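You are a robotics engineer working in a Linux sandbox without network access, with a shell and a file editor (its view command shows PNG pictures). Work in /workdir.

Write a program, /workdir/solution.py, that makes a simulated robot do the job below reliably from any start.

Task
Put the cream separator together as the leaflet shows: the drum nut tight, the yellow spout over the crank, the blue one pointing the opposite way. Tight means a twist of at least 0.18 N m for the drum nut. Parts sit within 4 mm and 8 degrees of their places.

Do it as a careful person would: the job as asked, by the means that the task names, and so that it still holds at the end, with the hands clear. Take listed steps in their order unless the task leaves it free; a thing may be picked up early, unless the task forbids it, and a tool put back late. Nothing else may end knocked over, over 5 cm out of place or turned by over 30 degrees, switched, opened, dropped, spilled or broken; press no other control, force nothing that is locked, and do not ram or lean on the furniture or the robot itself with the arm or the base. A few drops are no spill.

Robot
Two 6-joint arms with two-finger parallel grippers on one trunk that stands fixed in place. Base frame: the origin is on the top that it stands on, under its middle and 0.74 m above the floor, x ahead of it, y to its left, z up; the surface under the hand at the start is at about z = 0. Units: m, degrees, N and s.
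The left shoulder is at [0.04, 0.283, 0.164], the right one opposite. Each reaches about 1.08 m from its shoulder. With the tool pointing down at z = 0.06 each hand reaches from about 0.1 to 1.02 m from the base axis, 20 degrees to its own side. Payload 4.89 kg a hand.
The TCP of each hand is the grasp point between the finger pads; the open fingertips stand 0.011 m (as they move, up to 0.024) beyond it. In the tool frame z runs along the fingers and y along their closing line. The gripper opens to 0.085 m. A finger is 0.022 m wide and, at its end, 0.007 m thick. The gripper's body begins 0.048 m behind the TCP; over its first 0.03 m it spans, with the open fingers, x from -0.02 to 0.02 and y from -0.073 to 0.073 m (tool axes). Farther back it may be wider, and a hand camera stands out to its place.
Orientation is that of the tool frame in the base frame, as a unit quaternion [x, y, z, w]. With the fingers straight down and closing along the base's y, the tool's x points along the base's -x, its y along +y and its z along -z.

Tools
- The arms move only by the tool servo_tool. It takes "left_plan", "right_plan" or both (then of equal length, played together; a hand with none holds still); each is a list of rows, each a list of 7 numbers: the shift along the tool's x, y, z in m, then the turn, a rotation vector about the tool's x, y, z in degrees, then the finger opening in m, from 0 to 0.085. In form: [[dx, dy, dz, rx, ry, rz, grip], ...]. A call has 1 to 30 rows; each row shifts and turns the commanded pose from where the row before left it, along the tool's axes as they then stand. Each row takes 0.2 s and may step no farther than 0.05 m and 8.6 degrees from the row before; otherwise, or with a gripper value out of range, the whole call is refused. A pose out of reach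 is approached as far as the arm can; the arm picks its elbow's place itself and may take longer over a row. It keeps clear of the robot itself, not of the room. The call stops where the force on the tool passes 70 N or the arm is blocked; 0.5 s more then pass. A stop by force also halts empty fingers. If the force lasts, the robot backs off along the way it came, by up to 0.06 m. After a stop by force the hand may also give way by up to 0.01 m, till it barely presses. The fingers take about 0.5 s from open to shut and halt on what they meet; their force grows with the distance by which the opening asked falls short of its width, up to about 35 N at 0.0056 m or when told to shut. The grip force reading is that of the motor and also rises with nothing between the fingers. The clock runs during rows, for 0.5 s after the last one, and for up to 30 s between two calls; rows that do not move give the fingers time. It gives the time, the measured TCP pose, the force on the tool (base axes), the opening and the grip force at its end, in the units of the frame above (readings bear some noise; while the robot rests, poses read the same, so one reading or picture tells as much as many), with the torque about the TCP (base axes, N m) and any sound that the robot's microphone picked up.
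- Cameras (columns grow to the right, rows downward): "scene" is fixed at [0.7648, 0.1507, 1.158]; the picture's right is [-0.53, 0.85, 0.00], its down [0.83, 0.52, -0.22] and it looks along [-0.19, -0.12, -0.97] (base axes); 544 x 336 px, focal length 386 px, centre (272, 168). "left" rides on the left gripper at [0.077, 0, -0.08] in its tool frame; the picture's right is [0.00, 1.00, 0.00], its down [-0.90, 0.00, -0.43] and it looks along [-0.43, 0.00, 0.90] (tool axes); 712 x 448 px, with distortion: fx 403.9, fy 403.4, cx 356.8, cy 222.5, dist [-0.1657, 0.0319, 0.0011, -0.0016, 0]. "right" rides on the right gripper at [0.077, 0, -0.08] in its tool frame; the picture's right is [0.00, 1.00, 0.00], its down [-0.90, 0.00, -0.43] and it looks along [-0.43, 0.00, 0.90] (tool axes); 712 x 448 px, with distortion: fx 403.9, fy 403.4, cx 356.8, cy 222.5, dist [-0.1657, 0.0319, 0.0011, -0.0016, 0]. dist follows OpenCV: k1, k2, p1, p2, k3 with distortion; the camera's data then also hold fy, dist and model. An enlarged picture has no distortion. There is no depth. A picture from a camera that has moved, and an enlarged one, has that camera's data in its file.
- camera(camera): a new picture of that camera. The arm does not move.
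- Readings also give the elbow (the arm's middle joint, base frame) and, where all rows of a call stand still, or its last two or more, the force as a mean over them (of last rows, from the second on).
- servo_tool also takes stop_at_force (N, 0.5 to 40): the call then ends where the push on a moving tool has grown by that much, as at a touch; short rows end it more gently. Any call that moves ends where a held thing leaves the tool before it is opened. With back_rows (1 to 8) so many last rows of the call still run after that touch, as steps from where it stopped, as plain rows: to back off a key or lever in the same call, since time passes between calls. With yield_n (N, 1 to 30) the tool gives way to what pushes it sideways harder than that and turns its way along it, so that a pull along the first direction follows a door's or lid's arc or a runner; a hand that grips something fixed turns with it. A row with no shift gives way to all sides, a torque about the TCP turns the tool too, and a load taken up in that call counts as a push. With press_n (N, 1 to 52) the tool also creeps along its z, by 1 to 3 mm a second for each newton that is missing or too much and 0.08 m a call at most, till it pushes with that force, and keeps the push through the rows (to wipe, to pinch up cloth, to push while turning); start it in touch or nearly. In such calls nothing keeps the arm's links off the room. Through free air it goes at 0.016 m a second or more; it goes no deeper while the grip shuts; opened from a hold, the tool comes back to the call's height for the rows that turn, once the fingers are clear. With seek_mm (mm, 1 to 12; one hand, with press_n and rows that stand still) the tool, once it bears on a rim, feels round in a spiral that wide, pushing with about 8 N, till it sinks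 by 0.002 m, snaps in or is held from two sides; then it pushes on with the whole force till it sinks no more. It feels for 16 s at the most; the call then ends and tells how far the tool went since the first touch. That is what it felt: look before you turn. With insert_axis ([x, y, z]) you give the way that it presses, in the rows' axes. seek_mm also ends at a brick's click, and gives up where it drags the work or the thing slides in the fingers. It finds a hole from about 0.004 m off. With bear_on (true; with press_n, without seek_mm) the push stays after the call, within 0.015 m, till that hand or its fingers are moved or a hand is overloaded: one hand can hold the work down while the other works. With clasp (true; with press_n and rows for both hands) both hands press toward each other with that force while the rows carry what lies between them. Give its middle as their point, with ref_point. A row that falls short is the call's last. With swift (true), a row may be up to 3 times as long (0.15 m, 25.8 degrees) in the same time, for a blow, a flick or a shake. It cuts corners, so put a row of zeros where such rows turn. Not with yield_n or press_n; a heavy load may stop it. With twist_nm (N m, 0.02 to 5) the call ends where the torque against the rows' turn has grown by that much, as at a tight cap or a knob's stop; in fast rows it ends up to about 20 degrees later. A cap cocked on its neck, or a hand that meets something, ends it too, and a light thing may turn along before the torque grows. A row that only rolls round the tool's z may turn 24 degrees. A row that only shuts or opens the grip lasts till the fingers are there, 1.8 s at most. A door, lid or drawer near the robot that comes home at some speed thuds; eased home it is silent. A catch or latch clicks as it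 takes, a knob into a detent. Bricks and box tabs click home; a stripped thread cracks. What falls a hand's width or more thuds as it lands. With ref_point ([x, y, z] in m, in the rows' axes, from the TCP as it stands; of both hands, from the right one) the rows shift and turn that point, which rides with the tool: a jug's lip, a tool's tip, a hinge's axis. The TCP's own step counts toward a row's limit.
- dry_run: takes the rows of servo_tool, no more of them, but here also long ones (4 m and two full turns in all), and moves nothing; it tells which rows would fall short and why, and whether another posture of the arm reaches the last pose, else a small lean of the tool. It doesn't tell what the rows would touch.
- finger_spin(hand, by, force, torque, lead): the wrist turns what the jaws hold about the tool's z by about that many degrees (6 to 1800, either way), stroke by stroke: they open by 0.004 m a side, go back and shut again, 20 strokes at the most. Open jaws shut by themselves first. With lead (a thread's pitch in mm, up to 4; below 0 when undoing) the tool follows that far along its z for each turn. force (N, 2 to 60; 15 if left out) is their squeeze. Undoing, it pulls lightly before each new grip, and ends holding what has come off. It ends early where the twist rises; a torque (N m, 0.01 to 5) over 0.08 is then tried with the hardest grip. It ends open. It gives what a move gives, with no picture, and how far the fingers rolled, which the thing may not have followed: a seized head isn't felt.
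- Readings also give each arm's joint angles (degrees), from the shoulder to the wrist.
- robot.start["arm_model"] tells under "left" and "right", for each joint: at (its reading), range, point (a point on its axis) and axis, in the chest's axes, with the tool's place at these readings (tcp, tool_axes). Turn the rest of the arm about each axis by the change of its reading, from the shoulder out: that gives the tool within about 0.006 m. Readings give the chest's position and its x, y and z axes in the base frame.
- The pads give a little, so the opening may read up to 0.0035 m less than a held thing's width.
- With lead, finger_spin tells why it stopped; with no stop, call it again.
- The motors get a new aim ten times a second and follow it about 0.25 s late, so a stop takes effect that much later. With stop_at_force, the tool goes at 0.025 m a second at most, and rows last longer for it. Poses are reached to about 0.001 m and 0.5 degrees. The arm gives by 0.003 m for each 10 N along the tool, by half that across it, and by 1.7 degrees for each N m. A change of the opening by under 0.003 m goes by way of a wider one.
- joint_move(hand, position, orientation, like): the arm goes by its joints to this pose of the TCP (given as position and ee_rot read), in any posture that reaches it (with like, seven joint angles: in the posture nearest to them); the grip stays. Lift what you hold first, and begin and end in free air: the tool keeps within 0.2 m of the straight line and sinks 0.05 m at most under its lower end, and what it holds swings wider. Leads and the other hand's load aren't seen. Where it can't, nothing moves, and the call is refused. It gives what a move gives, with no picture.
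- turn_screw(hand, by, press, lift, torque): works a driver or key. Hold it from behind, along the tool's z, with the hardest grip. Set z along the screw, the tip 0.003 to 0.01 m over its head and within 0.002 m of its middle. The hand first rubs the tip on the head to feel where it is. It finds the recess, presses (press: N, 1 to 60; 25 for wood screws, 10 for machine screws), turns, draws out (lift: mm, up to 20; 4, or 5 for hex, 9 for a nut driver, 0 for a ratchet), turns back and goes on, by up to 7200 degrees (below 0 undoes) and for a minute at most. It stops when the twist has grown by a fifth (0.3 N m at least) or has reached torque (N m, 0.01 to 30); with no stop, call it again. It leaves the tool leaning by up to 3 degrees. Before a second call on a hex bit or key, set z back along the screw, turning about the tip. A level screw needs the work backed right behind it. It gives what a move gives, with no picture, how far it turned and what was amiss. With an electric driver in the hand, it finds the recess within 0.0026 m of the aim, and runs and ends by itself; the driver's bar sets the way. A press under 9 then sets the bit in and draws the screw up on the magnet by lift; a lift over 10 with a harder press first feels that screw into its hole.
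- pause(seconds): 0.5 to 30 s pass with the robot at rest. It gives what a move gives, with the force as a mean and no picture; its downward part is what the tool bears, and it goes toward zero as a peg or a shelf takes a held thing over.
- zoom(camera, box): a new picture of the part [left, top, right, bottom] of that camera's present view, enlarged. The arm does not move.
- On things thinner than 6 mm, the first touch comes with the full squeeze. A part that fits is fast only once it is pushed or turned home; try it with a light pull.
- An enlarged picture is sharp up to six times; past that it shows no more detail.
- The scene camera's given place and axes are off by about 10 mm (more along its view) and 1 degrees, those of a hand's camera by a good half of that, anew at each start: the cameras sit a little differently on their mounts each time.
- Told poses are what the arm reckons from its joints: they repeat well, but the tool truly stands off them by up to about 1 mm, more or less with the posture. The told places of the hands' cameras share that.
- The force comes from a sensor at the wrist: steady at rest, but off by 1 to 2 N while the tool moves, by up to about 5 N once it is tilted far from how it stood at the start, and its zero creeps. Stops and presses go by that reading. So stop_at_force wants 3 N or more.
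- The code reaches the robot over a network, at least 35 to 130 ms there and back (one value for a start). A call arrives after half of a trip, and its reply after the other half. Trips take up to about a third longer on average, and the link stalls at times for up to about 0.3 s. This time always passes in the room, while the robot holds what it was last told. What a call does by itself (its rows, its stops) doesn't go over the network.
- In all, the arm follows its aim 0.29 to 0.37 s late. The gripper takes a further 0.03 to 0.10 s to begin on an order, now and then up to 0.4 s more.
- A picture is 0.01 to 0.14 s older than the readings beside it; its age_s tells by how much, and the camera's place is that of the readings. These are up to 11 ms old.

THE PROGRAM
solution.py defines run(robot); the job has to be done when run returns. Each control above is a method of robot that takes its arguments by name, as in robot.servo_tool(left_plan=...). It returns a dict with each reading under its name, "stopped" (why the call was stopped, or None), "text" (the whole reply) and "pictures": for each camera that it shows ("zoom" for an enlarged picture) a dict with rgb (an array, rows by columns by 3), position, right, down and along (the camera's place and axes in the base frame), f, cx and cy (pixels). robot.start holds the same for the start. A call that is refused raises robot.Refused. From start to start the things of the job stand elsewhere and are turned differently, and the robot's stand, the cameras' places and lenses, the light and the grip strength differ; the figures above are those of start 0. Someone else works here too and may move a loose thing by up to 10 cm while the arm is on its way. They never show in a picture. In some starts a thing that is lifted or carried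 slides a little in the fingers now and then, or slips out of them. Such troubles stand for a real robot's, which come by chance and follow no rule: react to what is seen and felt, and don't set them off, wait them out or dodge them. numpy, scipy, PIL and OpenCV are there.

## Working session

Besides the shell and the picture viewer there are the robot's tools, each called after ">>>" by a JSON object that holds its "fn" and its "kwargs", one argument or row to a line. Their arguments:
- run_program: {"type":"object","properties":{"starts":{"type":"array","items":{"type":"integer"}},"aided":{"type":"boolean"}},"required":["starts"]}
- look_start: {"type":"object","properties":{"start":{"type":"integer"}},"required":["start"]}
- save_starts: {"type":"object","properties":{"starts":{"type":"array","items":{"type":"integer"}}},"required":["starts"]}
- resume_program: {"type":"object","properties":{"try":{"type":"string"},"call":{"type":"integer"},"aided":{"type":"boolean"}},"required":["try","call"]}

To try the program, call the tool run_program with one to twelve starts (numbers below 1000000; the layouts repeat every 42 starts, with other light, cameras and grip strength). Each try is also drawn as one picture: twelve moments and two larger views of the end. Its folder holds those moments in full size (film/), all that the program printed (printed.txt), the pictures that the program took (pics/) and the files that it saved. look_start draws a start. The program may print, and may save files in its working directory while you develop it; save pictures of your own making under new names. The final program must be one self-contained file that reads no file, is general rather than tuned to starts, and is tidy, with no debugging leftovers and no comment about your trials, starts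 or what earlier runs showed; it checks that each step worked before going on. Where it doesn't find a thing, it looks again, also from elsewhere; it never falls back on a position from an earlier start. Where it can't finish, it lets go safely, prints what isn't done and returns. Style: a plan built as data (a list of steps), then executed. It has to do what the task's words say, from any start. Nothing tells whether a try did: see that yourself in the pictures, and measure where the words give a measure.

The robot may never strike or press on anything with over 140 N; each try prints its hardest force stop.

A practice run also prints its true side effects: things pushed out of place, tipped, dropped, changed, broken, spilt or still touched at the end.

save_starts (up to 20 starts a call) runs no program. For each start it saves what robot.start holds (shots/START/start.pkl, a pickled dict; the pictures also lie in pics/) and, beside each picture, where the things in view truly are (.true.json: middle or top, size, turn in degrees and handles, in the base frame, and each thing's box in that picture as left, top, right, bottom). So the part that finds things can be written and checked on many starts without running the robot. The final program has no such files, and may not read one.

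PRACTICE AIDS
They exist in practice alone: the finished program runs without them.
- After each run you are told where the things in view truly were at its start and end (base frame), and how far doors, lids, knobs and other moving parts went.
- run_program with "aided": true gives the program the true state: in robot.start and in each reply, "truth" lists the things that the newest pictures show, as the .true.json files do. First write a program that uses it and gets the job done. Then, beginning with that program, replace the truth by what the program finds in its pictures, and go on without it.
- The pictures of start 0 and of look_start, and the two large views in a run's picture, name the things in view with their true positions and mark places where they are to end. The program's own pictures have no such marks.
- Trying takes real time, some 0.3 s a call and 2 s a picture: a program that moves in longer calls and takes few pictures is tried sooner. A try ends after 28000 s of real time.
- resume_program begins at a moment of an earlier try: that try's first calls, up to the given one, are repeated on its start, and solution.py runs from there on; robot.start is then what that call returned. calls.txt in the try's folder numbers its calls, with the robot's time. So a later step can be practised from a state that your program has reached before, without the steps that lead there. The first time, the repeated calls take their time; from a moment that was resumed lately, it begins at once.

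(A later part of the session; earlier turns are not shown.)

```bash
cd /workdir; cat dev/src/2_vision.py
```

```text
# ---------------------------------------------------------------- seeing

CAMERA_MOUNT = shift([0.0769, 0, -0.0803]) @ turn(Y, -25.5) @ turn(Z, 90)
LEVEL = (0.001, 0.001)      # how unsure the tilt is of what stands flat


@dataclass(eq=False)
class Thing:
    """Something on the bench. While its pose is unknown, `hints` are (promise, point) pairs of where to look."""
    name: str
    shape: Shape
    pose: np.ndarray = None
    hints: list = field(default_factory=list)

    @property
    def kind(self):
        return next((kind for kind, shape in SHAPES.items() if shape is self.shape), None)

    @property
    def middle(self):
        return carry(self.pose, self.shape.middle)

    @property
    def skin(self):
        return carry(self.pose, self.shape.skin)

    def at(self, pose):
        return Thing(self.name, self.shape, pose)

    def turned(self, axis, degrees, about=None):
        return self.at(turn_about(self.middle if about is None else about, axis, degrees) @ self.pose)

    def distance(self, points):
        return self.shape.distance(carry(inverse(self.pose), points))

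    def overlaps(self, other):
        if np.linalg.norm(self.middle - other.middle) > self.shape.radius + other.shape.radius:
            return False
        concentric = self.shape is not PEG and np.linalg.norm(self.middle - other.middle) < 0.012
        return bool(concentric or (self.distance(other.skin) < -0.5 * MM).mean() > 0.04)

    def hides(self, points, eye):
        back = inverse(self.pose)
        return self.shape.hides(carry(back, points), carry(back, eye))


@dataclass(eq=False)
class Camera:
    """Where a hand's camera sits in the tool's frame."""
    mount: np.ndarray = field(default_factory=CAMERA_MOUNT.copy)


def edge_field(image):
    """Per pixel the direction of the edge as (cos, sin) of twice its angle, fading where it is faint."""
    across, down = (cv2.Sobel(image, -1, *order, scale=1 / 8) for order in ((1, 0), (0, 1)))
    cosine, sine = (across ** 2 - down ** 2).sum(2), (2 * across * down).sum(2)
    strength = np.hypot(cosine, sine)
    scale = strength + np.float32(np.clip(6 * np.median(strength), 0.009 ** 2, 0.03 ** 2))
    return cv2.GaussianBlur(np.dstack([cosine / scale, sine / scale, np.ones_like(scale)]), (0, 0), 0.8)


class View:
    """One undistorted picture of a hand camera."""

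    def __init__(self, picture, camera, tcp, gap, load=None):
        left, _, right = np.linalg.svd(np.stack([picture[axis] for axis in ("right", "down", "along")], 1))
        self.tool = frame(left @ right @ CAMERA_MOUNT[:3, :3].T, tcp)
        self.camera, self.rgb = camera, picture["rgb"]
        self.in_front = [Thing("fingers", gripper_shape(gap), self.tool), *([load.at(self.tool @ load.pose)] if load else [])]
        self.focal, self.centre = picture["f"], np.array([picture["cx"], picture["cy"]]) - 0.5
        self.image = cv2.GaussianBlur(np.sqrt(self.rgb / np.float32(255) + 0.01), (0, 0), 0.9)
        self.fields, level = [], self.image
        for _ in range(4):
            self.fields.append(edge_field(level))
            level = cv2.pyrDown(level)

    @property
    def pose(self):
        return self.tool @ self.camera.mount

    def project(self, points):
        local = carry(inverse(self.pose), points)
        return local[..., :2] / np.maximum(local[..., 2:], 0.01) * self.focal + self.centre

    def shows(self, points, margin=0.0):
        """Which points lie in the picture, or within a margin (m) of it."""
        pixels = self.project(points)
        slack = (margin * self.scale(points) - 3)[..., None]
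        return ((pixels > -slack) & (pixels < np.array(self.rgb.shape[1::-1]) + slack)).all(-1)

    def scale(self, points):
        return self.focal / np.maximum((points - self.pose[:3, 3]) @ self.pose[:3, 2], 0.01)

    def sight(self, thing, others=(), margin=0.0):
        """A thing's edges as this picture would show them: points, pixels, normals and weights that sum to
        the share of the outline that is in view."""
        eye = self.pose[:3, 3]
        edges = thing.shape.outline(carry(inverse(thing.pose), eye))
        points, weights = carry(thing.pose, edges[:, :3]), edges[:, 6] / edges[:, 6].sum()
        keep = self.shows(points, margin)
        for other in (*self.in_front, *others):
            if other.name != thing.name and keep.any():
                keep[keep] = ~other.hides(points[keep], eye)
        points, tangents = points[keep], edges[keep, 3:6] @ thing.pose[:3, :3].T
        pixels = self.project(points)
        along = unit(self.project(points + 0.1 * MM * tangents) - pixels)
        return points, pixels, along[:, ::-1] * [-1, 1], weights[keep]

    def without(self, things):
        """This picture with the outlines of known things blanked, so that they can't be taken for another's."""
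        view, keep = copy(self), np.ones(self.image.shape, np.float32)
        for points, pixels, _, _ in (self.sight(thing, things) for thing in things):
            for pixel, radius in zip(pixels.round().astype(int), 1.5 + 1.2 * MM * self.scale(points)):
                cv2.circle(keep, pixel, round(radius), (0, 0, 1), -1)
        view.fields = [edges * cv2.resize(keep, edges.shape[1::-1], interpolation=cv2.INTER_AREA) for edges in self.fields]
        return view

    def nearest_edges(self, pixels, normals, reach):
        """How far along each normal (px) the picture's edge lies, and how clear it is (0 to 1)."""
        steps = np.arange(-reach - 1.5, reach + 1.6, 0.5)
        profile = 0
        for aside in (-1.5, 0, 1.5):
            spots = (pixels + aside * normals[:, ::-1] * [1, -1])[:, None] + steps[:, None] * normals[:, None]
            profile += cv2.remap(self.image, spots.astype(np.float32), None, cv2.INTER_CUBIC,
                                 borderMode=cv2.BORDER_REPLICATE) / 3
        slope = np.linalg.norm(profile[:, 2:] - profile[:, :-2], axis=2)
        before, here, after = slope[:, :-2], slope[:, 1:-1], slope[:, 2:]
        merit = np.minimum(here, 0.05) * np.exp(-(steps[2:-2] / reach) ** 2 * 1.4) * (here > before) * (here >= after)
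        best = np.arange(len(pixels)), merit.argmax(1)
        between_steps = (before - after)[best] / (2 * (before - 2 * here + after)[best] - 1e-9)
        clarity = np.clip((here[best] - 0.005) / 0.02, 0, 1) * (merit[best] > 0)
        return steps[2:-2][best[1]] + 0.5 * np.clip(between_steps, -1, 1), clarity

    def agreement(self, points, normals, weights, offsets, step, wary=True):
        """For each offset of an outline: how well the picture's edges run along it, and how much of it shows.
        If wary, edges that all run one way count little, as the wood's grain could be behind them."""
        level = int(np.clip(np.round(np.log2(step * self.scale(points.mean(0)) / 1.8)), 0, len(self.fields) - 1))
        local = carry(inverse(self.pose), points).astype(np.float32)
        moved = (offsets @ self.pose[:3, :3]).astype(np.float32)
        zoom = np.float32(self.focal / 2 ** level) / np.maximum(local[:, 2, None] + moved[:, 2], 0.01)
        maps = [(local[:, i, None] + moved[:, i]) * zoom + np.float32(self.centre[i] / 2 ** level) for i in (0, 1)]
        found = cv2.remap(self.fields[level], *maps, cv2.INTER_LINEAR)
        wanted = np.array([normals[:, 0] ** 2 - normals[:, 1] ** 2, 2 * normals[:, 0] * normals[:, 1]])
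        wanted = weights * (wanted - 0.8 * wary * (wanted @ weights)[:, None])
        return wanted[0] @ found[..., 0] + wanted[1] @ found[..., 1], weights @ found[..., 2]

    def colours(self, points):
        """Red, green and blue at those of the points that show, relative to the bright parts of the picture."""
        column, row = self.project(points[self.shows(points)]).astype(int).T
        return (self.rgb[row, column] + 3.0) / np.percentile(self.rgb[::8, ::8, 0], 80)


def lattice(reach, step, axes=(X, Y)):
    ticks = np.arange(-round(reach / step), round(reach / step) + 1) * step
    return np.stack(np.meshgrid(*[ticks] * len(axes)), -1).reshape(-1, len(axes)) @ np.array(axes)


def scan(thing, views, reach, step, others=(), axes=(X, Y)):
    """Slides a thing's outline over the pictures; gives the best score and the thing at that place."""
    offsets = lattice(reach, step, axes)
    total, shown = np.zeros(len(offsets)), 0.2
    for view in views:
        if view.shows(thing.middle, thing.shape.radius / 2 + reach):
            points, _, normals, weights = view.sight(thing, others, margin=reach)
            if len(points) > 5:
                few = slice(None, None, len(points) // 70 + 1)
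                agree, share = view.agreement(points[few], normals[few], weights[few] * few.step, offsets, step)
                total, shown = total + agree, shown + share
    score = total / shown
    return score.max(), thing.at(shift(offsets[score.argmax()]) @ thing.pose)


def best_of(guesses, views, reach, step, others=(), axes=(X, Y)):
    return max((scan(guess, views, reach, step, others, axes) for guess in guesses), key=lambda pair: pair[0])[1]


def twist(change):
    return frame(cv2.Rodrigues(change[:3])[0], change[3:])


def fit(things, views, pivot, turns, shifts, others=(), calibrate=None, roam=0.0, reaches=(2, 1.2, 0.7, 0.4)):
    """Moves things as one body until their edges lie on those in the pictures.

    The body turns and shifts about the pivot frame; turns (degrees) and shifts (mm) tell how unsure each of its
    axes is. A camera given as `calibrate` has its mount adjusted too. With `roam`, each picture is first
    searched that far around by itself. Edges are matched within each of the reaches (mm) in turn."""
    spread = np.concatenate([np.radians(turns), np.array(shifts) * MM, np.radians([0.8] * 3), [8 * MM] * 3])
    change, starts = np.zeros(12), [inverse(pivot) @ thing.pose for thing in things]
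    mount = calibrate and calibrate.mount
    for reach in reaches:
        matches = []
        for view, (thing, start) in product(views, zip(things, starts)):
            guess = scan(thing, [view], roam, roam / 24, others)[1] if roam else thing
            points, pixels, normals, weights = view.sight(guess, [t for t in (*things, *others) if t is not thing])
            if len(points):
                span = np.clip(round(reach * MM * view.scale(points).mean()), 2, 14)
                offsets, clarity = view.nearest_edges(pixels, normals, span)
                matches.append((view, carry(start @ inverse(guess.pose), points), normals,
                                (pixels * normals).sum(1) + offsets, clarity * weights * 40, span))
        for leniency in np.array([2000, 500, 150, 50, 0]) * roam:
            matrix, vector = np.diag(spread ** -2), -change / spread ** 2
            for view, local, normals, targets, weights, span in matches:
                points = carry(pivot @ twist(change[:6]), local)
                seen = carry(inverse(view.pose), points)
                error = (view.project(points) * normals).sum(1) - targets
                pull = np.column_stack([normals, -(normals * seen[:, :2]).sum(1) / seen[:, 2]]) * view.focal / seen[:, 2:]
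                on_body = pull @ view.pose[:3, :3].T @ pivot[:3, :3]
                on_camera = -pull * (view.camera is calibrate)
                slopes = np.hstack([np.cross(local, on_body), on_body, np.cross(seen, on_camera), on_camera])
                noise = 0.5 + 0.06 * MM * view.scale(points)
                weights = weights / noise ** 2 / (1 + (error / (leniency + 0.4 * span)) ** 2)
                matrix += slopes.T * weights @ slopes
                vector -= slopes.T @ (weights * error)
            change += np.linalg.solve(matrix, vector)
            if calibrate:
                calibrate.mount = mount @ twist(change[6:])
        for thing, start in zip(things, starts):
            thing.pose = pivot @ twist(change[:6]) @ start
        roam = 0.0


def touch_up(things, view, centre, turns, sideways, upward, others, reaches):
    """Fits things to a single picture, which can tell little about shifts along its line of sight."""
    ray = unit(centre - view.pose[:3, 3])
    pivot = shift(centre) @ turn(Z, np.degrees(np.arctan2(ray[1], ray[0])))
    fit(things, [view], pivot, turns, (sideways * max(0.1, abs(ray[2])), sideways, upward), others, reaches=reaches)


def likeness(thing, views, others=(), rough=False):
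    """From 0 to 1, how much of a thing's outline the pictures bear out; and how much of it they show.
    A rough match is for big things with long straight edges."""
    total, shown, play = 0.0, 0.0, (3.0 if rough else 0.2) * MM
    for view in views:
        points, pixels, normals, weights = view.sight(thing, others)
        if len(points) > 5:
            tolerance = 0.8 + play * view.scale(points)
            offsets, clarity = view.nearest_edges(pixels, normals, round(2 * tolerance.max()))
            close = weights * np.sqrt(clarity) * np.exp(-(offsets / tolerance) ** 4)
            agree, _ = view.agreement(points, normals, close, np.zeros((1, 3)), play * (2 if rough else 1), wary=not rough)
            total, shown = total + agree[0], shown + weights.sum()
    return total / (shown + 0.05), shown


def certainty(thing, views, others, enough=0.6):
    """A thing's likeness, less if not enough of it shows; a whole outline in one picture counts 1."""
    score, shown = likeness(thing, views, others)
    return score * min(1.0, shown / enough)


def calibrate(camera, stand, views):
    """Finds the camera's mount from its pictures of the stand; gives how well they then agree."""
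    trials = []
    for depth in range(-24, 25, 8):
        camera.mount, guess = CAMERA_MOUNT @ shift(depth * MM * Z), stand.at(stand.pose)
        fit([guess], views, shift(guess.pose[:3, 3]), (*LEVEL, 0.05), (20, 20, 0.3), calibrate=camera,
            roam=24 * MM, reaches=(1, 1.2, 0.7, 0.4, 0.4))
        trials.append((likeness(guess, views)[0], camera.mount, guess.pose))
    score, camera.mount, stand.pose = max(trials, key=lambda trial: trial[0])
    return score
```

```bash
cd /workdir; cat dev/src/3_bench.py
```

```text
# ---------------------------------------------------------------- the bench and what lies on it

CERTAIN, SURE, FAINT = 0.5, 0.3, 0.15
TILE = 0.08
BERTH = 7 * MM


def tipped(*angles):
    return [turn(X, angle) for angle in angles]


# How a part may lie: the usual ways, and those after a fall. The crank can stand propped on its hub and the end of
# its arm, and topples that way when set down on the far edge of its hub.
UPRIGHT, PROPPED, TOPPLING = tipped(0), [turn(Y, 25.6)], [turn(Y, -32)]
ON_ITS_SIDE = tipped(90)
FALLEN = {"drum base": tipped(50, 90, 112), "disc": tipped(141, 180), "hood": tipped(90, 127, 180), "nut": tipped(90),
          "float": tipped(90, 124, 180), "chamber": tipped(90, 180), "bowl": tipped(66, 90, 180), "spout": tipped(180),
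          "crank": tipped(-90) + PROPPED + [turn(Y, angle) for angle in (-137.3, -90, 90)]}


def usual_for(part):
    return ON_ITS_SIDE if part.kind == "crank" else UPRIGHT


def askew(part):
    """How a part may lie when it leans on something."""
    if part.kind != "crank":
        return tipped(*range(12, 180, 13))
    return [turn(axis, 16) @ attitude for axis in (X, -X, Y, -Y) for attitude in ON_ITS_SIDE + FALLEN["crank"]]


def is_round(thing):
    return thing.kind not in ("spout", "crank")


def tint_fits(thing, views):
    """Whether the pictures show the part's colour, for those parts that have one."""
    body = thing.shape.skin[np.hypot(*thing.shape.skin[:, :2].T) < 57 * MM]
    colours = np.vstack([view.colours(carry(thing.pose, body)) for view in views])
    red, green, blue = np.median(colours, axis=0) if len(colours) else np.zeros(3)
    return {"blue spout": blue > 0.9 * red, "yellow spout": blue < 0.65 * red,
            "float": green < 0.66 * red, "crank": red < 0.55}.get(thing.name, True)


class Bench:
    """What is known to be where: the board, the growing separator and the loose parts."""

    def __init__(self):
        self.board = Thing("board", BOARD, shift([0.55, 0, 0]))
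        self.leaflet = Thing("leaflet", LEAFLET)
        self.fixtures, self.tower, self.loose = [self.leaflet], [], []

    def things(self, but=None):
        return [t for t in (*self.fixtures, *self.tower, *self.loose) if t is not but and t.pose is not None]

    def named(self, name):
        return next(thing for thing in self.tower if thing.name == name)

    def inset(self, points):
        """How far points lie within the board's edge."""
        return (BOARD_HALF - np.abs(carry(inverse(self.board.pose), points)[..., :2])).min(-1)

    def clearance(self, points, but=None, reach=0.04):
        """How far the nearest of the points is from the table and all on it; anything beyond the reach is as good.
        What stands out of the separator shifts at the lightest touch and gets a wider berth."""
        low, high = points.min(0), points.max(0)
        least = min(reach, low[2])
        for thing in (self.board, *self.things(but)):
            berth = BERTH * (thing in self.tower and thing.kind in ("spout", "bowl"))
            middle, half = thing.middle, np.abs(thing.pose[:3, :3]) @ thing.shape.half + max(least, 0) + berth
            if (middle - half < high).all() and (middle + half > low).all():
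                least = (thing.distance(points[(np.abs(points - middle) < half).all(1)]) - berth).min(initial=least)
        return least

    def lying(self, part, rotation, spot, level):
        """The part turned like this, with its middle over a spot and its lowest point on a level."""
        turned = part.at(rotation)
        return part.at(shift([*(spot - turned.middle)[:2], level - turned.skin[:, 2].min()]) @ rotation)

    def rests(self, part, spot, attitudes):
        """The ways the part could lie near a spot: flat on the board or the table, or leaning on the board's edge."""
        inset = self.inset(spot)
        levels = [BOARD_TOP] * int(inset > -TILE / 2) + [0.0] * int(inset < TILE / 2)
        if part.kind == "disc" and attitudes is UPRIGHT:
            levels.append(BOARD_TOP + PEG_LIFT)
        for attitude, level in product(attitudes, levels):
            for yaw in [0] if abs(attitude[2, 2]) > 0.99 else range(0, 360, 20):
                yield self.lying(part, turn(Z, yaw) @ attitude, spot, level)
        if attitudes is not UPRIGHT or part.kind in ("drum base", "disc"):
            return
        local = carry(inverse(self.board.pose), spot) * [1, 1, 0]
        foot = 2 * part.shape.profile[part.shape.profile[:, 1] < 2.5 * MM, 0].max()
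        for axis, share in product((0, 1), (0.58, 0.7, 0.85)):
            out = np.sign(local[axis] + 1e-9) * np.eye(3)[axis]
            beyond = local @ out - BOARD_HALF[axis]
            if abs(beyond) < 0.7 * TILE and inset > -0.7 * TILE:
                lean = turn(np.cross(Z, out), np.degrees(np.arcsin(BOARD_TOP / (share * foot))))
                yield part.at(self.board.pose @ shift(local - beyond * out + BOARD_TOP * Z) @ lean
                              @ shift((share - 0.5) * foot * out))

    def free_places(self, part, attitudes):
        """(penalty, pose) pairs in which a part could be put down on empty stretches of the board."""
        places, spots = [], carry(self.board.pose, lattice(0.4, 0.03))
        spots = spots[self.inset(spots) > min(part.shape.radius, 0.06) + 0.01]
        around = lattice(part.shape.radius, 0.015)
        around = around[np.linalg.norm(around, axis=1) < part.shape.radius + 0.005] + (BOARD_TOP + 0.022) * Z
        for handy in product([0.53], (0.22, -0.22, 0.34, -0.34), [0]):
            for spot in sorted(spots, key=lambda spot: np.linalg.norm(spot - handy)):
                if self.clearance(spot + around, but=part) > 0.021:
                    places += [(0.0, self.lying(part, turn(Z, yaw) @ attitude, spot, BOARD_TOP).pose)
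                               for yaw, attitude in product(range(0, 360, 30), attitudes)]
                    break
        return places

    def gap_under(self, part):
        return min(self.board.distance(part.skin).min(), part.skin[:, 2].min())

    def could_rest(self, part):
        """Whether a part in this pose would neither hang in the air nor stick in the board."""
        overhangs = part.skin[:, 2].min() > BOARD_TOP / 2 and self.inset(part.middle) < -5 * MM
        return -3.5 * MM < self.gap_under(part) < 3.5 * MM + PEG_LIFT * (part.kind == "disc") and not overhangs

    def refine(self, part, views, others):
        """Fits a resting part to the pictures from a rough guess."""
        flat = tilt_of(part.pose) < 3
        rolls = range(0, {"spout": 360, "drum base": 90}.get(part.kind, 5), 5)
        guess = best_of([part.at(part.pose @ turn(Z, roll)) for roll in rolls], views, 0, 2 * MM, others)
        for axis in () if flat else (Z, X, Y):
            guess = best_of([guess.turned(axis, angle) for angle in range(-12, 13, 4)], views, 4 * MM, 1 * MM, others)
        part.pose = scan(guess, views, 3 * MM, 0.75 * MM, others, axes=(X, Y) if flat else (X, Y, Z))[1].pose
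        self.polish(part, views, others)

    @staticmethod
    def polish(part, views, others):
        tilt, rise = (1, 2 if part.kind == "disc" else 1) if tilt_of(part.pose) < 3 else (6, 3)
        fit([part], views, part.pose @ shift(part.shape.middle), (tilt, tilt, 0.05 if is_round(part) else 6),
            (3, 3, rise), others, reaches=(2.5, 2, 1.2, 0.7, 0.4))

    def spots(self, near=None):
        """Middles of the squares that cover the table, or the part of it near a place."""
        for local in lattice(0.56, TILE) + [TILE / 2, 0, 0.022]:
            spot = carry(self.board.pose, local)
            if -0.25 < local[0] < 0.21 and (near is None or np.abs(spot - near)[:2].max() < 2 * TILE):
                yield spot

    def finds(self, part, views, attitudes, spots):
        """The likeliest places of a part that rests in one of these attitudes, each with its certainty."""
        others, usual, lead = self.things(), attitudes is usual_for(part), FAINT
        step = 2 * MM if usual else max(2 * MM, part.shape.radius / 18)
        guesses = [scan(guess, views, TILE / 2, step, others) for spot in spots for guess in self.rests(part, spot, attitudes)]
        for promise, guess in sorted(guesses, key=lambda pair: -pair[0]):
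            if promise < max(FAINT, 0.65 * lead):
                break
            seen = [view for view in views if view.shows(guess.middle, guess.shape.radius / 2)]
            if seen and tint_fits(guess, seen) and not any(other.overlaps(guess) for other in others):
                self.refine(guess, seen, others)
                score = certainty(guess, seen, others, 0.6 if usual else 1.2) * self.could_rest(guess)
                lead = max(lead, promise * (score > SURE))
                yield score, guess

    def search(self, part, views, stages, near=None):
        """Looks for a part among what is not yet accounted for, in one set of attitudes after another."""
        views, found = [view.without(self.things()) for view in views], []
        for attitudes in stages:
            found += islice(self.finds(part, views, attitudes, self.spots(near)), 8)
            if any(score > CERTAIN for score, _ in found):
                break
        return self.accept(part, found)

    @staticmethod
    def accept(part, found):
        """Takes the best find for a part's place if it is good enough, else as a hint; tells which."""
        score, best = max(found, key=lambda pair: pair[0], default=(0.0, None))
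        note("search", part.name, round(score, 2), best)  #DEV
        if score > SURE:
            part.pose = best.pose
        elif score > FAINT:
            part.hints.append((score, best.middle))
        return score > SURE

    def line_up_tower(self, views):
        """Refits the separator as a whole to pictures from several sides."""
        fit(self.tower, views, self.tower[0].pose, (*LEVEL, 1), (2, 2, 0.4), reaches=(2.5, 1.5, 0.8, 0.4))

    def search_tower(self, part, seat, views):
        """Looks for a part in its seat or caught anywhere near it."""
        others, found, guesses = self.things(), [], []
        seated = scan(part.at(seat), views, 3 * MM, 1 * MM, others, axes=(X, Y, Z))[1]
        blanked = [view.without(others) for view in views]
        leans = [(0, 0), *product((12, 25, 42, 65, 90, 135), range(0, 360, 45)), (180, 0)]
        for (lean, toward), yaw in product(leans, [0] if is_round(part) else range(-24, 25, 12)):
            if lean < 30 or part.shape.radius < 0.06:
                guess = part.at(shift(0.035 * seat[:3, 2]) @ seat @ turn(Z, yaw)).turned(heading(toward), lean)
                guesses.append(scan(guess, blanked, 0.045, 3 * MM, others, axes=(X, Y, Z)))
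        for _, guess in [(1.0, seated), *sorted(guesses, key=lambda pair: -pair[0])[:8]]:
            fit([guess], views, guess.pose @ shift(guess.shape.middle), (6, 6, 0.05 if is_round(part) else 6), (3, 3, 3),
                others, reaches=(3, 2.5, 2, 1.2, 0.7, 0.4))
            taken = any(other.shape is part.shape and np.linalg.norm(other.middle - guess.middle) < 3 * MM for other in others)
            if not taken and -4 * MM < min(other.distance(guess.skin).min() for other in self.tower) < 4 * MM:
                found.append((certainty(guess, views if guess is seated else blanked, others, 1.2), guess))
        return self.accept(part, found)

    def find_board(self, views):
        """Finds the board, first roughly by where the wood turns redder but no darker, then by its edges."""
        cell, side = 5 * MM, 321
        cells = lattice(cell * (side // 2), cell) + [0.55, 0, BOARD_TOP]
        colours = np.full(cells.shape, np.nan)
        for view in views:
            colours[view.shows(cells)] = np.log(view.colours(cells))
        index = lambda offsets: np.round(offsets[:, :2] / cell).astype(int) @ [1, side]
        places, trials = index(lattice(0.2, cell)) + len(cells) // 2, []
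        for yaw in range(-8, 9, 2):
            rim, along = (carry(turn(Z, yaw), BOARD.edges[:, i:i + 3]) for i in (0, 3))
            inner, outer = (colours[places[:, None] + index(rim + way * np.cross(Z, along))] for way in (0.008, -0.008))
            red, green, _ = (inner - outer).T
            scores = ((np.abs(red) < 0.2) * ((np.abs(red - green - 0.18) < 0.11) * 1 - (red < green))).sum(0)
            trials.append((scores.max(), shift(cells[places[scores.argmax()]] * [1, 1, 0]) @ turn(Z, yaw)))
        rough = self.board.at(max(trials, key=lambda trial: trial[0])[1])
        guesses = [rough.turned(Z, yaw) for yaw in (-1, 0, 1)]
        self.board = best_of(guesses, views, 0.009, 3 * MM, self.tower)
        fit([self.board], views, self.board.pose, (*LEVEL, 1), (4, 4, 0.2), self.tower, reaches=(5, 3.5, 2, 1))

    def find_leaflet(self, views):
        """Looks for the leaflet before the robot; notes where it is and tells whether it was found."""
        found = []
        for ahead, aside in product((0.26, 0.38), np.arange(-0.24, 0.25, 0.12)):
            guesses = [self.leaflet.at(shift([ahead, aside, 0]) @ turn(Z, yaw)) for yaw in range(-30, 31, 2)]
            guess = best_of(guesses, views, 0.064, 4 * MM)
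            fit([guess], views, guess.pose, (*LEVEL, 2), (4, 4, 0.2), reaches=(5, 3.5, 2))
            found.append((likeness(guess, views, rough=True)[0], guess.pose))
        score, pose = max(found, key=lambda pair: pair[0])
        note("leaflet", desc(pose), np.array(sorted(f[0] for f in found)))  #DEV
        if score > 0.35:
            self.leaflet.pose = pose
        return score > 0.35

    def place_for_leaflet(self, aside):
        """Square to the robot, this far aside of its middle and as far ahead as there is room to slide it."""
        others = np.vstack([thing.skin for thing in (self.board, *self.things(but=self.leaflet))])
        room = lambda pose: self.leaflet.at(pose).distance(others).min()
        for ahead in np.arange(0.40, 0.26, -0.01):
            place = shift([ahead, aside, 0])
            way = [between(self.leaflet.pose, place, share) for share in np.linspace(0, 1, 8)]
            if room(place) > 0.035 and all(room(pose) > min(0.015, room(way[0]) - 2 * MM) for pose in way):
                return place
        return shift([self.leaflet.pose[0, 3], aside, 0])
```

```bash
cd /workdir; cat dev/src/4_arm.py dev/src/5_grips.py
```

```text
# ---------------------------------------------------------------- the arm

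WIDE_OPEN = 0.085
TOUCH, LIGHT_TOUCH = 5.0, 4.0
HOVER = 0.06
CROSS_OVER = 0.22
SWEEP_HEIGHT = 0.105
FOREARM_RADIUS, UPPER_ARM_RADIUS = 0.05, 0.057


class Kinematics:
    """Closed-form kinematics of one arm with its elbow up; the right arm is the left one's mirror image."""

    def __init__(self, hand, model, chest):
        self.mirror = np.diag([1.0, 1.0 if hand == "left" else -1.0, 1.0, 1.0])
        points = carry(self.mirror, np.array(model["point"]) + chest)
        tcp = carry(self.mirror, np.array(model["tcp"]) + chest)
        across = heading(90 - model["at"][0])
        in_plane = lambda v: np.linalg.norm(v - across * (v @ across))
        self.base = points[0]
        self.upper, self.fore = in_plane(points[3] - points[1]), in_plane(points[4] - points[3])
        self.shoulder_side, self.elbow_side, self.wrist_side = ((points[[1, 3, 5]] - self.base) @ across)
        roll_axis = carry(self.mirror, model["axis"][5])
        self.wrist = abs((tcp - points[5]) @ roll_axis)
        self.tool = np.linalg.norm(np.cross(tcp - points[5], roll_axis))
        self.limits = np.delete(np.array(model["range"]), 2, 0)

    def forward(self, q):
        """The tool's pose and the line of the arm's links, from the shoulder to the wrist."""
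        across = heading(90 - q[0])
        lean = lambda degrees: heading(-q[0], 90 - degrees)
        elbow = self.base + self.upper * lean(q[1])
        bend = elbow + self.fore * lean(q[1] + q[2])
        roll_axis = lean(q[1] + q[2] - q[3] + 90)
        wrist = bend + self.wrist_side * across + self.wrist * roll_axis
        tool = frame(np.stack([roll_axis, across, np.cross(roll_axis, across)], 1), wrist)
        tool = tool @ turn(X, q[4] - 90) @ turn(Z, q[5]) @ DOWN @ shift(self.tool * Z)
        links = [self.base + self.shoulder_side * across, elbow + self.shoulder_side * across,
                 elbow + self.elbow_side * across, bend + self.elbow_side * across,
                 bend + self.wrist_side * across, wrist]
        return self.mirror @ tool @ self.mirror, carry(self.mirror, links)

    def solve(self, poses):
        """Joint angles for one or many poses; NaN where there are none well away from limits and singular postures."""
        dot = lambda a, b: (a * b).sum(-1)
        poses = self.mirror @ poses @ self.mirror
        sideways, pointing = poses[..., :3, 0], poses[..., :3, 2]
        wrist = poses[..., :3, 3] - self.tool * pointing - self.base
        spread = np.maximum(np.hypot(wrist[..., 0], wrist[..., 1]), abs(self.wrist_side))
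        pan = np.arctan2(wrist[..., 1], wrist[..., 0]) - np.arcsin(self.wrist_side / spread)
        ahead, across = (np.cos(angle)[..., None] * X + np.sin(angle)[..., None] * Y for angle in (pan, pan + np.pi / 2))
        roll = np.arccos(np.clip(-dot(pointing, across), -1, 1))
        roll_axis = unit(np.cross(pointing, across))
        bend = wrist - self.wrist * roll_axis
        cosine = (dot(bend, ahead) ** 2 + bend[..., 2] ** 2 - self.upper ** 2 - self.fore ** 2) / (2 * self.upper * self.fore)
        elbow = np.arccos(np.clip(cosine, -1, 1))
        lift = np.arctan2(dot(bend, ahead), bend[..., 2]) - np.arctan2(self.fore * np.sin(elbow), self.upper + self.fore * cosine)
        pitch, lowest = lift + elbow + np.arctan2(roll_axis[..., 2], dot(roll_axis, ahead)), np.radians(self.limits[3, 0])
        spin = np.arctan2(dot(sideways, np.cross(pointing, roll_axis)), -dot(sideways, roll_axis))
        q = np.degrees(np.stack([-pan, lift, elbow, (pitch - lowest) % (2 * np.pi) + lowest, roll, spin], -1))
        sound = (spread > 1.5 * abs(self.wrist_side)) & (np.abs(cosine) < 0.975) & (np.abs(q[..., 4] - 90) < 76)
        sound &= ((q > self.limits[:, 0] + 4) & (q < self.limits[:, 1] - 4)).all(-1)
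        return np.where(sound[..., None], q, np.nan)


def straight(a, b):
    return lambda share: between(a, b, share)


def paced(curve, pace=0.046, turn_pace=8.2):
    """Poses along a curve, no farther apart than the paces, with a gentle start and end."""
    ticks = np.linspace(0, 1, 25)
    poses = [curve(tick) for tick in ticks]
    steps = [inverse(a) @ b for a, b in zip(poses, poses[1:])]
    effort = np.cumsum([0] + [max(np.linalg.norm(step[:3, 3]) / pace, np.linalg.norm(rotation_vector(step)) / turn_pace)
                              for step in steps])
    if effort[-1] < 0.25:
        return poses[-1:]
    count = np.arange(1, int(effort[-1]) + 4)
    speed = np.minimum(np.minimum(count, count[::-1]), 3)
    return [curve(tick) for tick in np.interp(np.cumsum(speed) / speed.sum() * effort[-1], effort, ticks)]


def beads(corners, count=6):
    return np.vstack([np.linspace(a, b, count) for a, b in zip(corners, corners[1:])])


class Arm:
    """One arm with its gripper and camera. `load` is what it holds, posed in the tool's frame."""

    def __init__(self, robot, hand, readings, bench):
        self.robot, self.hand, self.readings, self.bench = robot, hand, readings, bench
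        self.side = 1 if hand == "left" else -1
        self.kinematics = Kinematics(hand, readings["arm_model"][hand], np.array(readings["chest position"]))
        self.lens, self.camera = readings["pictures"][hand], Camera()
        self.opening = self.spread = WIDE_OPEN
        self.load, self.least_gap = None, 0.0

    @property
    def pose(self):
        rotation = Rotation.from_quat(self.readings[f"{self.hand}_ee_rot"]).as_matrix()
        return frame(rotation, self.readings[f"{self.hand}_position"])

    @property
    def gap(self):
        return float(np.clip(self.readings[f"{self.hand}_finger_gap"], 0, WIDE_OPEN))

    def outline(self, gap, load):
        return np.vstack([gripper_shape(gap).skin, HOUSING.skin, *([load.skin] if load else [])])

    def room(self, pose, gap, load=None, but=None):
        """How far the hand, its load and the forearm stay from everything on the bench; -1 if out of reach."""
        joints = self.kinematics.solve(pose)
        if np.isnan(joints[0]) or self.side * pose[1, 3] < -CROSS_OVER:
            return -1.0
        forearm = beads([*self.kinematics.forward(joints)[1][2:], carry(pose, -0.125 * Z)])
        return min(self.bench.clearance(carry(pose, self.outline(gap, load)), but),
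                   self.bench.clearance(forearm, but, 2 * FOREARM_RADIUS) - FOREARM_RADIUS)

    def brushes(self, poses, leaflet, margin=0.0):
        """Whether the upper arm would meet the leaflet in any of these poses."""
        return leaflet.pose is not None and any(
            leaflet.distance(beads(self.kinematics.forward(joints)[1][:2], 24)).min() < UPPER_ARM_RADIUS + margin
            for joints in self.kinematics.solve(np.array(poses)) if not np.isnan(joints[0]))

    def fits(self, pose, gap, margin):
        return Pathfinder(self, gap, self.load).clear([pose], margin)

    def strain(self, poses):
        """How awkward poses are: wrist turned far, tool leaning, arm stretched, hand across the middle. NaN if out of reach."""
        _, _, elbow, _, roll, spin = self.kinematics.solve(poses).T
        lean = np.degrees(np.arccos(np.clip(-poses[:, 2, 2], -1, 1)))
        wrist = (spin / 120) ** 2 + ((roll - 90) / 65) ** 4 + (lean / 45) ** 2
        return 0.4 * wrist + (18 / elbow) ** 2 + np.maximum(0.0, -self.side * poses[:, 1, 3]) / 0.2

    def call(self, control, **arguments):
        try:
            self.readings.update(getattr(self.robot, control)(**arguments))
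        except self.robot.Refused as refusal:
            raise Setback(f"a move was refused: {refusal}") from None
        note("call", control, self.readings["stopped"], self.readings[f"{self.hand}_contact_force"]) if self.readings["stopped"] and "changed by as much" not in self.readings["stopped"] else 0  #DEV
        [note("TEXT", l) for l in self.readings["text"].split("\n") if not l.startswith(("left", "right", "chest", "time_s", "stopped", "fingers rolled", "strokes"))]  #DEV
        if self.load and self.gap < self.least_gap:
            name, self.load = self.load.name, None
            raise Setback(f"the {name} left the fingers")
        return self.readings["stopped"]

    def follow(self, poses, **options):
        """Moves through the poses, one row each; gives the reason if it was stopped."""
        steps = [inverse(a) @ b for a, b in zip([self.pose, *poses], poses)]
        rows = [[*step[:3, 3].tolist(), *rotation_vector(step).tolist(), self.opening] for step in steps]
        for first in range(0, len(rows), 30):
            if stopped := self.call("servo_tool", **{f"{self.hand}_plan": rows[first:first + 30]}, **options):
                return stopped
        return None

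    def run_along(self, curves, pace=0.046):
        poses = [pose for curve in curves if not np.allclose(curve(0), curve(1)) for pose in paced(curve, pace)]
        if stopped := self.follow(poses + [curves[-1](1)] * 2):
            raise Setback(f"the {self.hand} arm was stopped: {stopped}")

    def move(self, goal, pace=0.025):
        self.run_along([straight(self.pose, goal)], pace)

    def feel(self, goal, force=TOUCH, slow_at=(), crawl=1.5 * MM):
        """Goes straight toward a goal until it touches something, at a crawl at these distances (m) before it."""
        start, poses = self.pose, []
        left = length = max(np.linalg.norm(goal[:3, 3] - start[:3, 3]), 1e-6)
        while left > 0:
            left -= crawl if any(-3 * MM < left - spot < 7 * MM for spot in slow_at) else 5 * MM
            poses.append(between(start, goal, min(1.0, 1 - left / length)))
        return self.follow(poses + poses[-1:] * 2, stop_at_force=force)

    def travel(self, goal, opening=None):
        """Goes to a goal over everything in between, opening the fingers to a new width on the way."""
        gap = self.gap if opening is None else max(self.gap, opening)
        if not (legs := Pathfinder(self, gap, self.load).route(self.pose, goal)):
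            raise Setback(f"the {self.hand} arm has no clear way")
        self.opening = self.opening if opening is None else opening
        self.run_along(legs)

    def escape(self, goal):
        """From a posture that no route leads out of: feels its way up, then goes to a goal by its joints."""
        self.feel(shift(max(0.0, 0.4 - self.pose[2, 3]) * Z) @ self.pose)
        self.call("joint_move", hand=self.hand, position=goal[:3, 3].tolist(),
                  orientation=Rotation.from_matrix(goal[:3, :3]).as_quat().tolist(),
                  like=np.insert(self.kinematics.solve(goal), 2, 0.0).tolist())

    def withdraw(self):
        self.move(self.pose @ shift(-HOVER * Z), pace=0.02)

    def set_fingers(self, opening):
        self.opening = opening
        self.call("servo_tool", **{f"{self.hand}_plan": [[0, 0, 0, 0, 0, 0, opening]]})

    def grip(self, part, width):
        self.spread = self.opening
        self.set_fingers(0.0)
        if abs(self.gap - width) > min(3 * MM, 0.6 * width):
            raise Setback(f"the fingers closed to {self.gap / MM:.0f} mm on the {part.name}")
        self.load, self.least_gap = part.at(inverse(self.pose) @ part.pose), max(self.gap - 5 * MM, self.gap / 2)

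    def let_go(self):
        self.load = None
        self.set_fingers(self.spread)

    def snap(self, region):
        picture = self.robot.zoom(camera=self.hand, box=[int(edge) for edge in region])["pictures"]["zoom"]
        return View(picture, self.camera, self.pose[:3, 3], self.gap, self.load)

    def look(self, points, margin):
        """An enlarged picture of these points and a margin around them."""
        size, (k1, k2) = np.array(self.lens["rgb"].shape[1::-1]), self.lens["dist"][:2]
        local = carry(inverse(self.pose @ self.camera.mount), points)
        depth = np.maximum(local[:, 2:], 0.03)
        rays = np.vstack([(local[:, :2] + sign * margin) / depth for sign in (-1, 1)])
        spread = (rays ** 2).sum(1, keepdims=True)
        pixels = rays * (1 + k1 * spread + k2 * spread ** 2) * self.lens["f"] + [self.lens["cx"], self.lens["cy"]]
        low, high = np.clip(pixels.min(0), 0, size), np.clip(pixels.max(0), 0, size)
        span = size * max(((high - low) / size).max(), 1 / 4)
        corner = np.clip((low + high - span) / 2, 0, size - span)
        return self.snap([*corner, *(corner + span)])

    def viewpoint(self, target, yaw, distance, slant):
        """The upright tool pose whose camera sees a target from a distance, slanting from the vertical."""
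        pose = turn(Z, yaw) @ DOWN
        eye = target + distance * heading(yaw + 180, 90 - slant)
        return shift(eye - carry(pose, self.camera.mount[:3, 3])) @ pose


@dataclass
class Pathfinder:
    """Finds clear ways for an arm with a certain opening and load; `but` is a thing that won't be in the way."""
    arm: Arm
    gap: float
    load: Thing = None
    but: Thing = None
    mind_leaflet: bool = True

    def room(self, pose):
        return self.arm.room(pose, self.gap, self.load, self.but)

    def clear(self, poses, margin):
        return (all(self.room(pose) > margin for pose in poses)
                and not (self.mind_leaflet and self.arm.brushes(poses, self.arm.bench.leaflet)))

    def margin_at(self, pose):
        return np.clip(self.room(pose) - 2 * MM, -4 * MM, 6 * MM)

    def swing(self, a, b):
        kinematics = self.arm.kinematics
        first, last = kinematics.solve(a), kinematics.solve(b)
        return lambda share: kinematics.forward(first + share * (last - first))[0]

    def ways_out(self, pose, floor, open_margin):
        """Ways from a pose into the open, each as a corner at or beside it and the poses straight above that."""
        margin, outline = self.margin_at(pose), self.arm.outline(self.gap, self.load)
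        directions = [-pose[:3, 2], *(heading(azimuth, 20) for azimuth in range(0, 360, 45))]
        for aside in [0 * Z] + [length * direction for length in (0.05, 0.11) for direction in directions]:
            corner = shift(aside) @ pose
            if self.clear(paced(straight(pose, corner), 0.015), margin):
                column = (shift(rise * Z) @ corner for rise in np.arange(0, 0.6 - corner[2, 3], 0.025))
                column = [above for above in takewhile(lambda above: self.clear([above], margin), column)
                          if carry(above, outline)[:, 2].min() > floor and self.room(above) > open_margin]
                if column:
                    yield corner, column

    def route(self, start, goal):
        """The legs of the lowest clear way to a goal: up, a swing of the joints, down. None if there is none."""
        far = np.linalg.norm((goal - start)[:2, 3]) > 0.05
        floor, margin = (SWEEP_HEIGHT, 0.022) if far else (-1.0, min(self.margin_at(start), self.margin_at(goal)))
        simplest = lambda ways: list(islice(ways, 1))
        highest = lambda ways: sorted(ways, key=lambda way: -way[1][-1][2, 3])[:4]
        for select in (simplest, highest):
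            outs, ins = (select(self.ways_out(pose, floor, margin)) for pose in (start, goal))
            for (first, rise), (last, descent) in product(outs, ins):
                for level in np.arange(min(rise[0][2, 3], descent[0][2, 3]), max(rise[-1][2, 3], descent[-1][2, 3]) + 0.02, 0.04):
                    up, over = (min(column, key=lambda pose: abs(pose[2, 3] - level)) for column in (rise, descent))
                    if self.clear(paced(self.swing(up, over), 0.02, 6), margin):
                        return [straight(start, first), straight(first, up), self.swing(up, over),
                                straight(over, last), straight(last, goal)]
        return None
# ---------------------------------------------------------------- choosing a hand and a grip

STEEPEST_PICK = 58
LIFT = 0.04
REGRIP, MAKE_WAY, LAST_RESORT = 1.5, 0.7, 25.0


@dataclass(frozen=True)
class Hold:
    """Where the pads meet a part (mm), how wide it is there and how far the fingertips reach past that point."""
    point: tuple
    width: float
    bite: float
    play: float = 8
    bearings: tuple = (0,)
    penalty: float = 0.0

    @property
    def opening(self):
        return (self.width + 2 * self.play) * MM

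    def grip(self, bearing, lean):
        """The tool's pose in the part's frame."""
        reach = self.bite * MM - fingertip(self.width * MM)
        return shift(np.array(self.point) * MM) @ turn(Z, bearing) @ turn(Y, lean) @ DOWN @ shift(reach * Z)


HOLDS = {
    "drum base": [Hold((0, 0, 54), 14, 14, play=11)],
    "disc": [Hold((0, 0, 2.5), 48, 3.5)],
    "hood": [Hold((0, 0, 14), 58, 7)],
    "nut": [Hold((0, 0, 7), 27.6, 5)],
    "spout": [Hold((70, 0, 25.5), 22, 7), Hold((70, 0, 25.5), 22, 7, bearings=(180,), penalty=1.5)],
    "chamber": [Hold((0, 0, 33), 46.8, 5.5, play=6), Hold((0, 54, 47), 4.8, 9, penalty=1.0)],
    "float": [Hold((0, 0, 21), 14, 6.5)],
    "bowl": [Hold((0, 67.8, 53), 4.4, 9, play=10)],
    "crank": [Hold((38, 0, 44.5), 18, 7, play=7, bearings=tuple(range(0, 360, 30)))],
}


@dataclass(eq=False)
class Move:
    """A way to carry a part from one pose to another; `grip` is the tool's pose in the part's frame."""
    cost: float = np.inf
    arm: Arm = None
    hold: Hold = None
    grip: np.ndarray = None
    source: np.ndarray = None
    goal: np.ndarray = None
    poses: list = None          # those that the tool goes through
    final: bool = True

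    def __lt__(self, other):
        return self.cost < other.cost

    def resembles(self, other):
        return self.arm is other.arm and self.hold is other.hold and angle_between(self.grip[:3, 2], other.grip[:3, 2]) < 15


def alike(part, pose):
    """The (penalty, pose) pairs that amount to the same for this part."""
    return [(0.0, pose @ turn(Z, yaw)) for yaw in (range(0, 360, 10) if is_round(part) else [0])]


def ranked(arm, places, grip, steepest=180):
    """The (penalty, pose) places that an arm can reach with a grip, the easiest first."""
    tools = np.array([pose for _, pose in places]).reshape(-1, 4, 4) @ grip
    upright = np.flatnonzero(tools[:, 2, 2] <= -np.cos(np.radians(steepest)))
    costs = [(places[i][0] + strain, places[i][1]) for i, strain in zip(upright, arm.strain(tools[upright])) if strain < np.inf]
    return sorted(costs, key=lambda place: place[0])


def way_out(pose, way_in=0.0):
    """Where a part is when just clear of a place: back along its axis from a seat, else lifted."""
    return pose @ shift(way_in * Z) if way_in else shift(LIFT * Z) @ pose


def as_it_lies(part):
    return [frame(part.pose[:3, :3])]


def stages_for(part):
    """The attitudes in which a part may be put down on its way, the last one first."""
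    if part.kind == "crank":
        on_its_back = angle_between(part.pose[2, :3], PROPPED[0][2, :3]) > 105
        return TOPPLING if on_its_back else PROPPED, as_it_lies(part)
    return (UPRIGHT,) if tilt_of(part.pose) < 45 else (UPRIGHT, tipped(90), as_it_lies(part))


class Planner:
    """Chooses moves for one part, and shies away from grips that have failed on it more than once."""

    def __init__(self, arms, bench, part):
        self.arms, self.bench, self.part = arms, bench, part
        self.chosen, self.failed = [], []

    def blame(self):
        """Notes that the last move chosen has failed."""
        self.chosen, self.failed = [], self.failed + self.chosen

    def roomiest(self, arm, hold, places, grip, way_in=0.0):
        """The best of these ranked places that leaves the hand room to come, close, open and go."""
        best, shut = (np.inf, None), hold.width * MM
        for cost, pose in places:
            tool, outside = pose @ grip, way_out(pose, way_in) @ grip
            states = [(tool @ shift(-back * Z), hold.opening) for back in (0, HOVER / 2, HOVER)]
            states += [(between(tool, outside, share), shut) for share in (0, 0.5, 1)]
            states += [(outside @ shift(-0.05 * Z), shut)] * (way_in > 0)
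            if cost < best[0] and all(arm.room(*state, but=self.part) > 0.3 * MM for state in states):
                cost += 1 - np.clip(arm.room(shift(0.012 * Z) @ tool, hold.opening, but=self.part) / 0.012, 0, 1)
                cost += MAKE_WAY * arm.brushes([tool, outside], self.bench.leaflet, 5 * MM)
                best = min(best, (cost, pose), key=lambda place: place[0])
        return best

    def candidates(self, sources, goals, most_lean):
        """Moves that are within reach, costed as if nothing were in the way, each with its ranked sources and goals."""
        for hold, lean in product(HOLDS[self.part.kind], range(-170, 181, 10)):
            for bearing in hold.bearings if abs(lean) <= most_lean else ():
                grip = hold.grip(bearing, lean)
                for arm in self.arms:
                    if (picks := ranked(arm, sources, grip, STEEPEST_PICK)) and (places := ranked(arm, goals, grip)):
                        move = Move(picks[0][0] + places[0][0], arm, hold, grip)
                        move.cost += hold.penalty + 0.4 * abs(np.sin(np.radians(2 * lean)))
                        move.cost += 0.7 * sum(map(move.resembles, self.failed[1:]))
                        yield move, picks, places

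    def work_out(self, move, picks, places, way_in):
        """A candidate with its source, goal and true cost, for each depth of its grip that there is room for."""
        arm, hold = move.arm, move.hold
        for shallower in np.arange(0, min(hold.bite, 7), 2)[::-1]:
            grip = move.grip @ shift(-shallower * MM * Z)
            if self.part.shape.distance(carry(grip, arm.outline((hold.width + 4) * MM, None))).min() <= 0:
                break
            setting, goal = self.roomiest(arm, hold, places, grip, way_in)
            taking, source = self.roomiest(arm, hold, picks if goal is not None else [], grip)
            if source is None:
                break
            cost = move.cost + taking - picks[0][0] + setting - places[0][0] + shallower / hold.bite
            yield Move(cost, arm, hold, grip, source, goal)

    def rehearse(self, move, way_in):
        """Notes the poses that a move goes through; tells whether there is a way from its one end to the other."""
        ends = [move.source @ move.grip, move.goal @ move.grip]
        finder = Pathfinder(move.arm, move.hold.width * MM, self.part.at(inverse(move.grip)), self.part, mind_leaflet=False)
        legs = finder.route(way_out(move.source) @ move.grip, way_out(move.goal, way_in) @ move.grip)
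        move.poses = ends + [end @ shift(-HOVER * Z) for end in ends] + [pose for leg in legs or () for pose in paced(leg)]
        return bool(legs)

    def choose(self, sources, goals, step=None):
        """The best single move from one of the sources to one of the goals, which may be the seats of a step."""
        most_lean, way_in = (step.most_lean, step.start * MM) if step else (180, 0.0)
        queue, blocked = sorted(self.candidates(sources, goals, most_lean), key=lambda entry: entry[0]), []
        while queue:
            move, picks, places = heappop(queue)
            if any(map(move.resembles, blocked)):
                continue
            if move.source is None:
                for worked_out in self.work_out(move, picks, places, way_in):
                    heappush(queue, (worked_out, picks, places))
            elif self.rehearse(move, way_in):
                return move
            else:
                blocked.append(move)
        return Move()

    def next_move(self, goals, stages=(), step=None):
        """The first move of the easiest way to a goal, which may lead over places where the part is put down and
        taken anew. Its cost is that of the whole way."""
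        best = self.choose(alike(self.part, self.part.pose), goals, step)
        places = self.bench.free_places(self.part, stages[0]) if stages and best.cost > 2 * REGRIP else []
        for _ in range(3):
            onward = self.choose(places, goals, step)
            if onward.cost + 2 * REGRIP >= best.cost:
                break
            first = self.next_move(alike(self.part, onward.source), stages[1:])
            first.cost, first.final = first.cost + onward.cost + REGRIP, False
            best = min(best, first)
            places = [place for place in places if place[1] is not onward.source and best.cost > onward.cost + 3.5 * REGRIP]
        return best

    def decide(self, goals, stages, step=None):
        move = self.next_move(goals, stages, step)
        if not move.arm:
            raise Setback(f"no hand can get hold of the {self.part.name}")
        note("move", self.part.name, move.final, move.arm.hand, round(move.cost, 2), "d", move.grip[:3, 2].round(2), "to", desc(move.goal))  #DEV
        self.chosen = [move]
        return move
```

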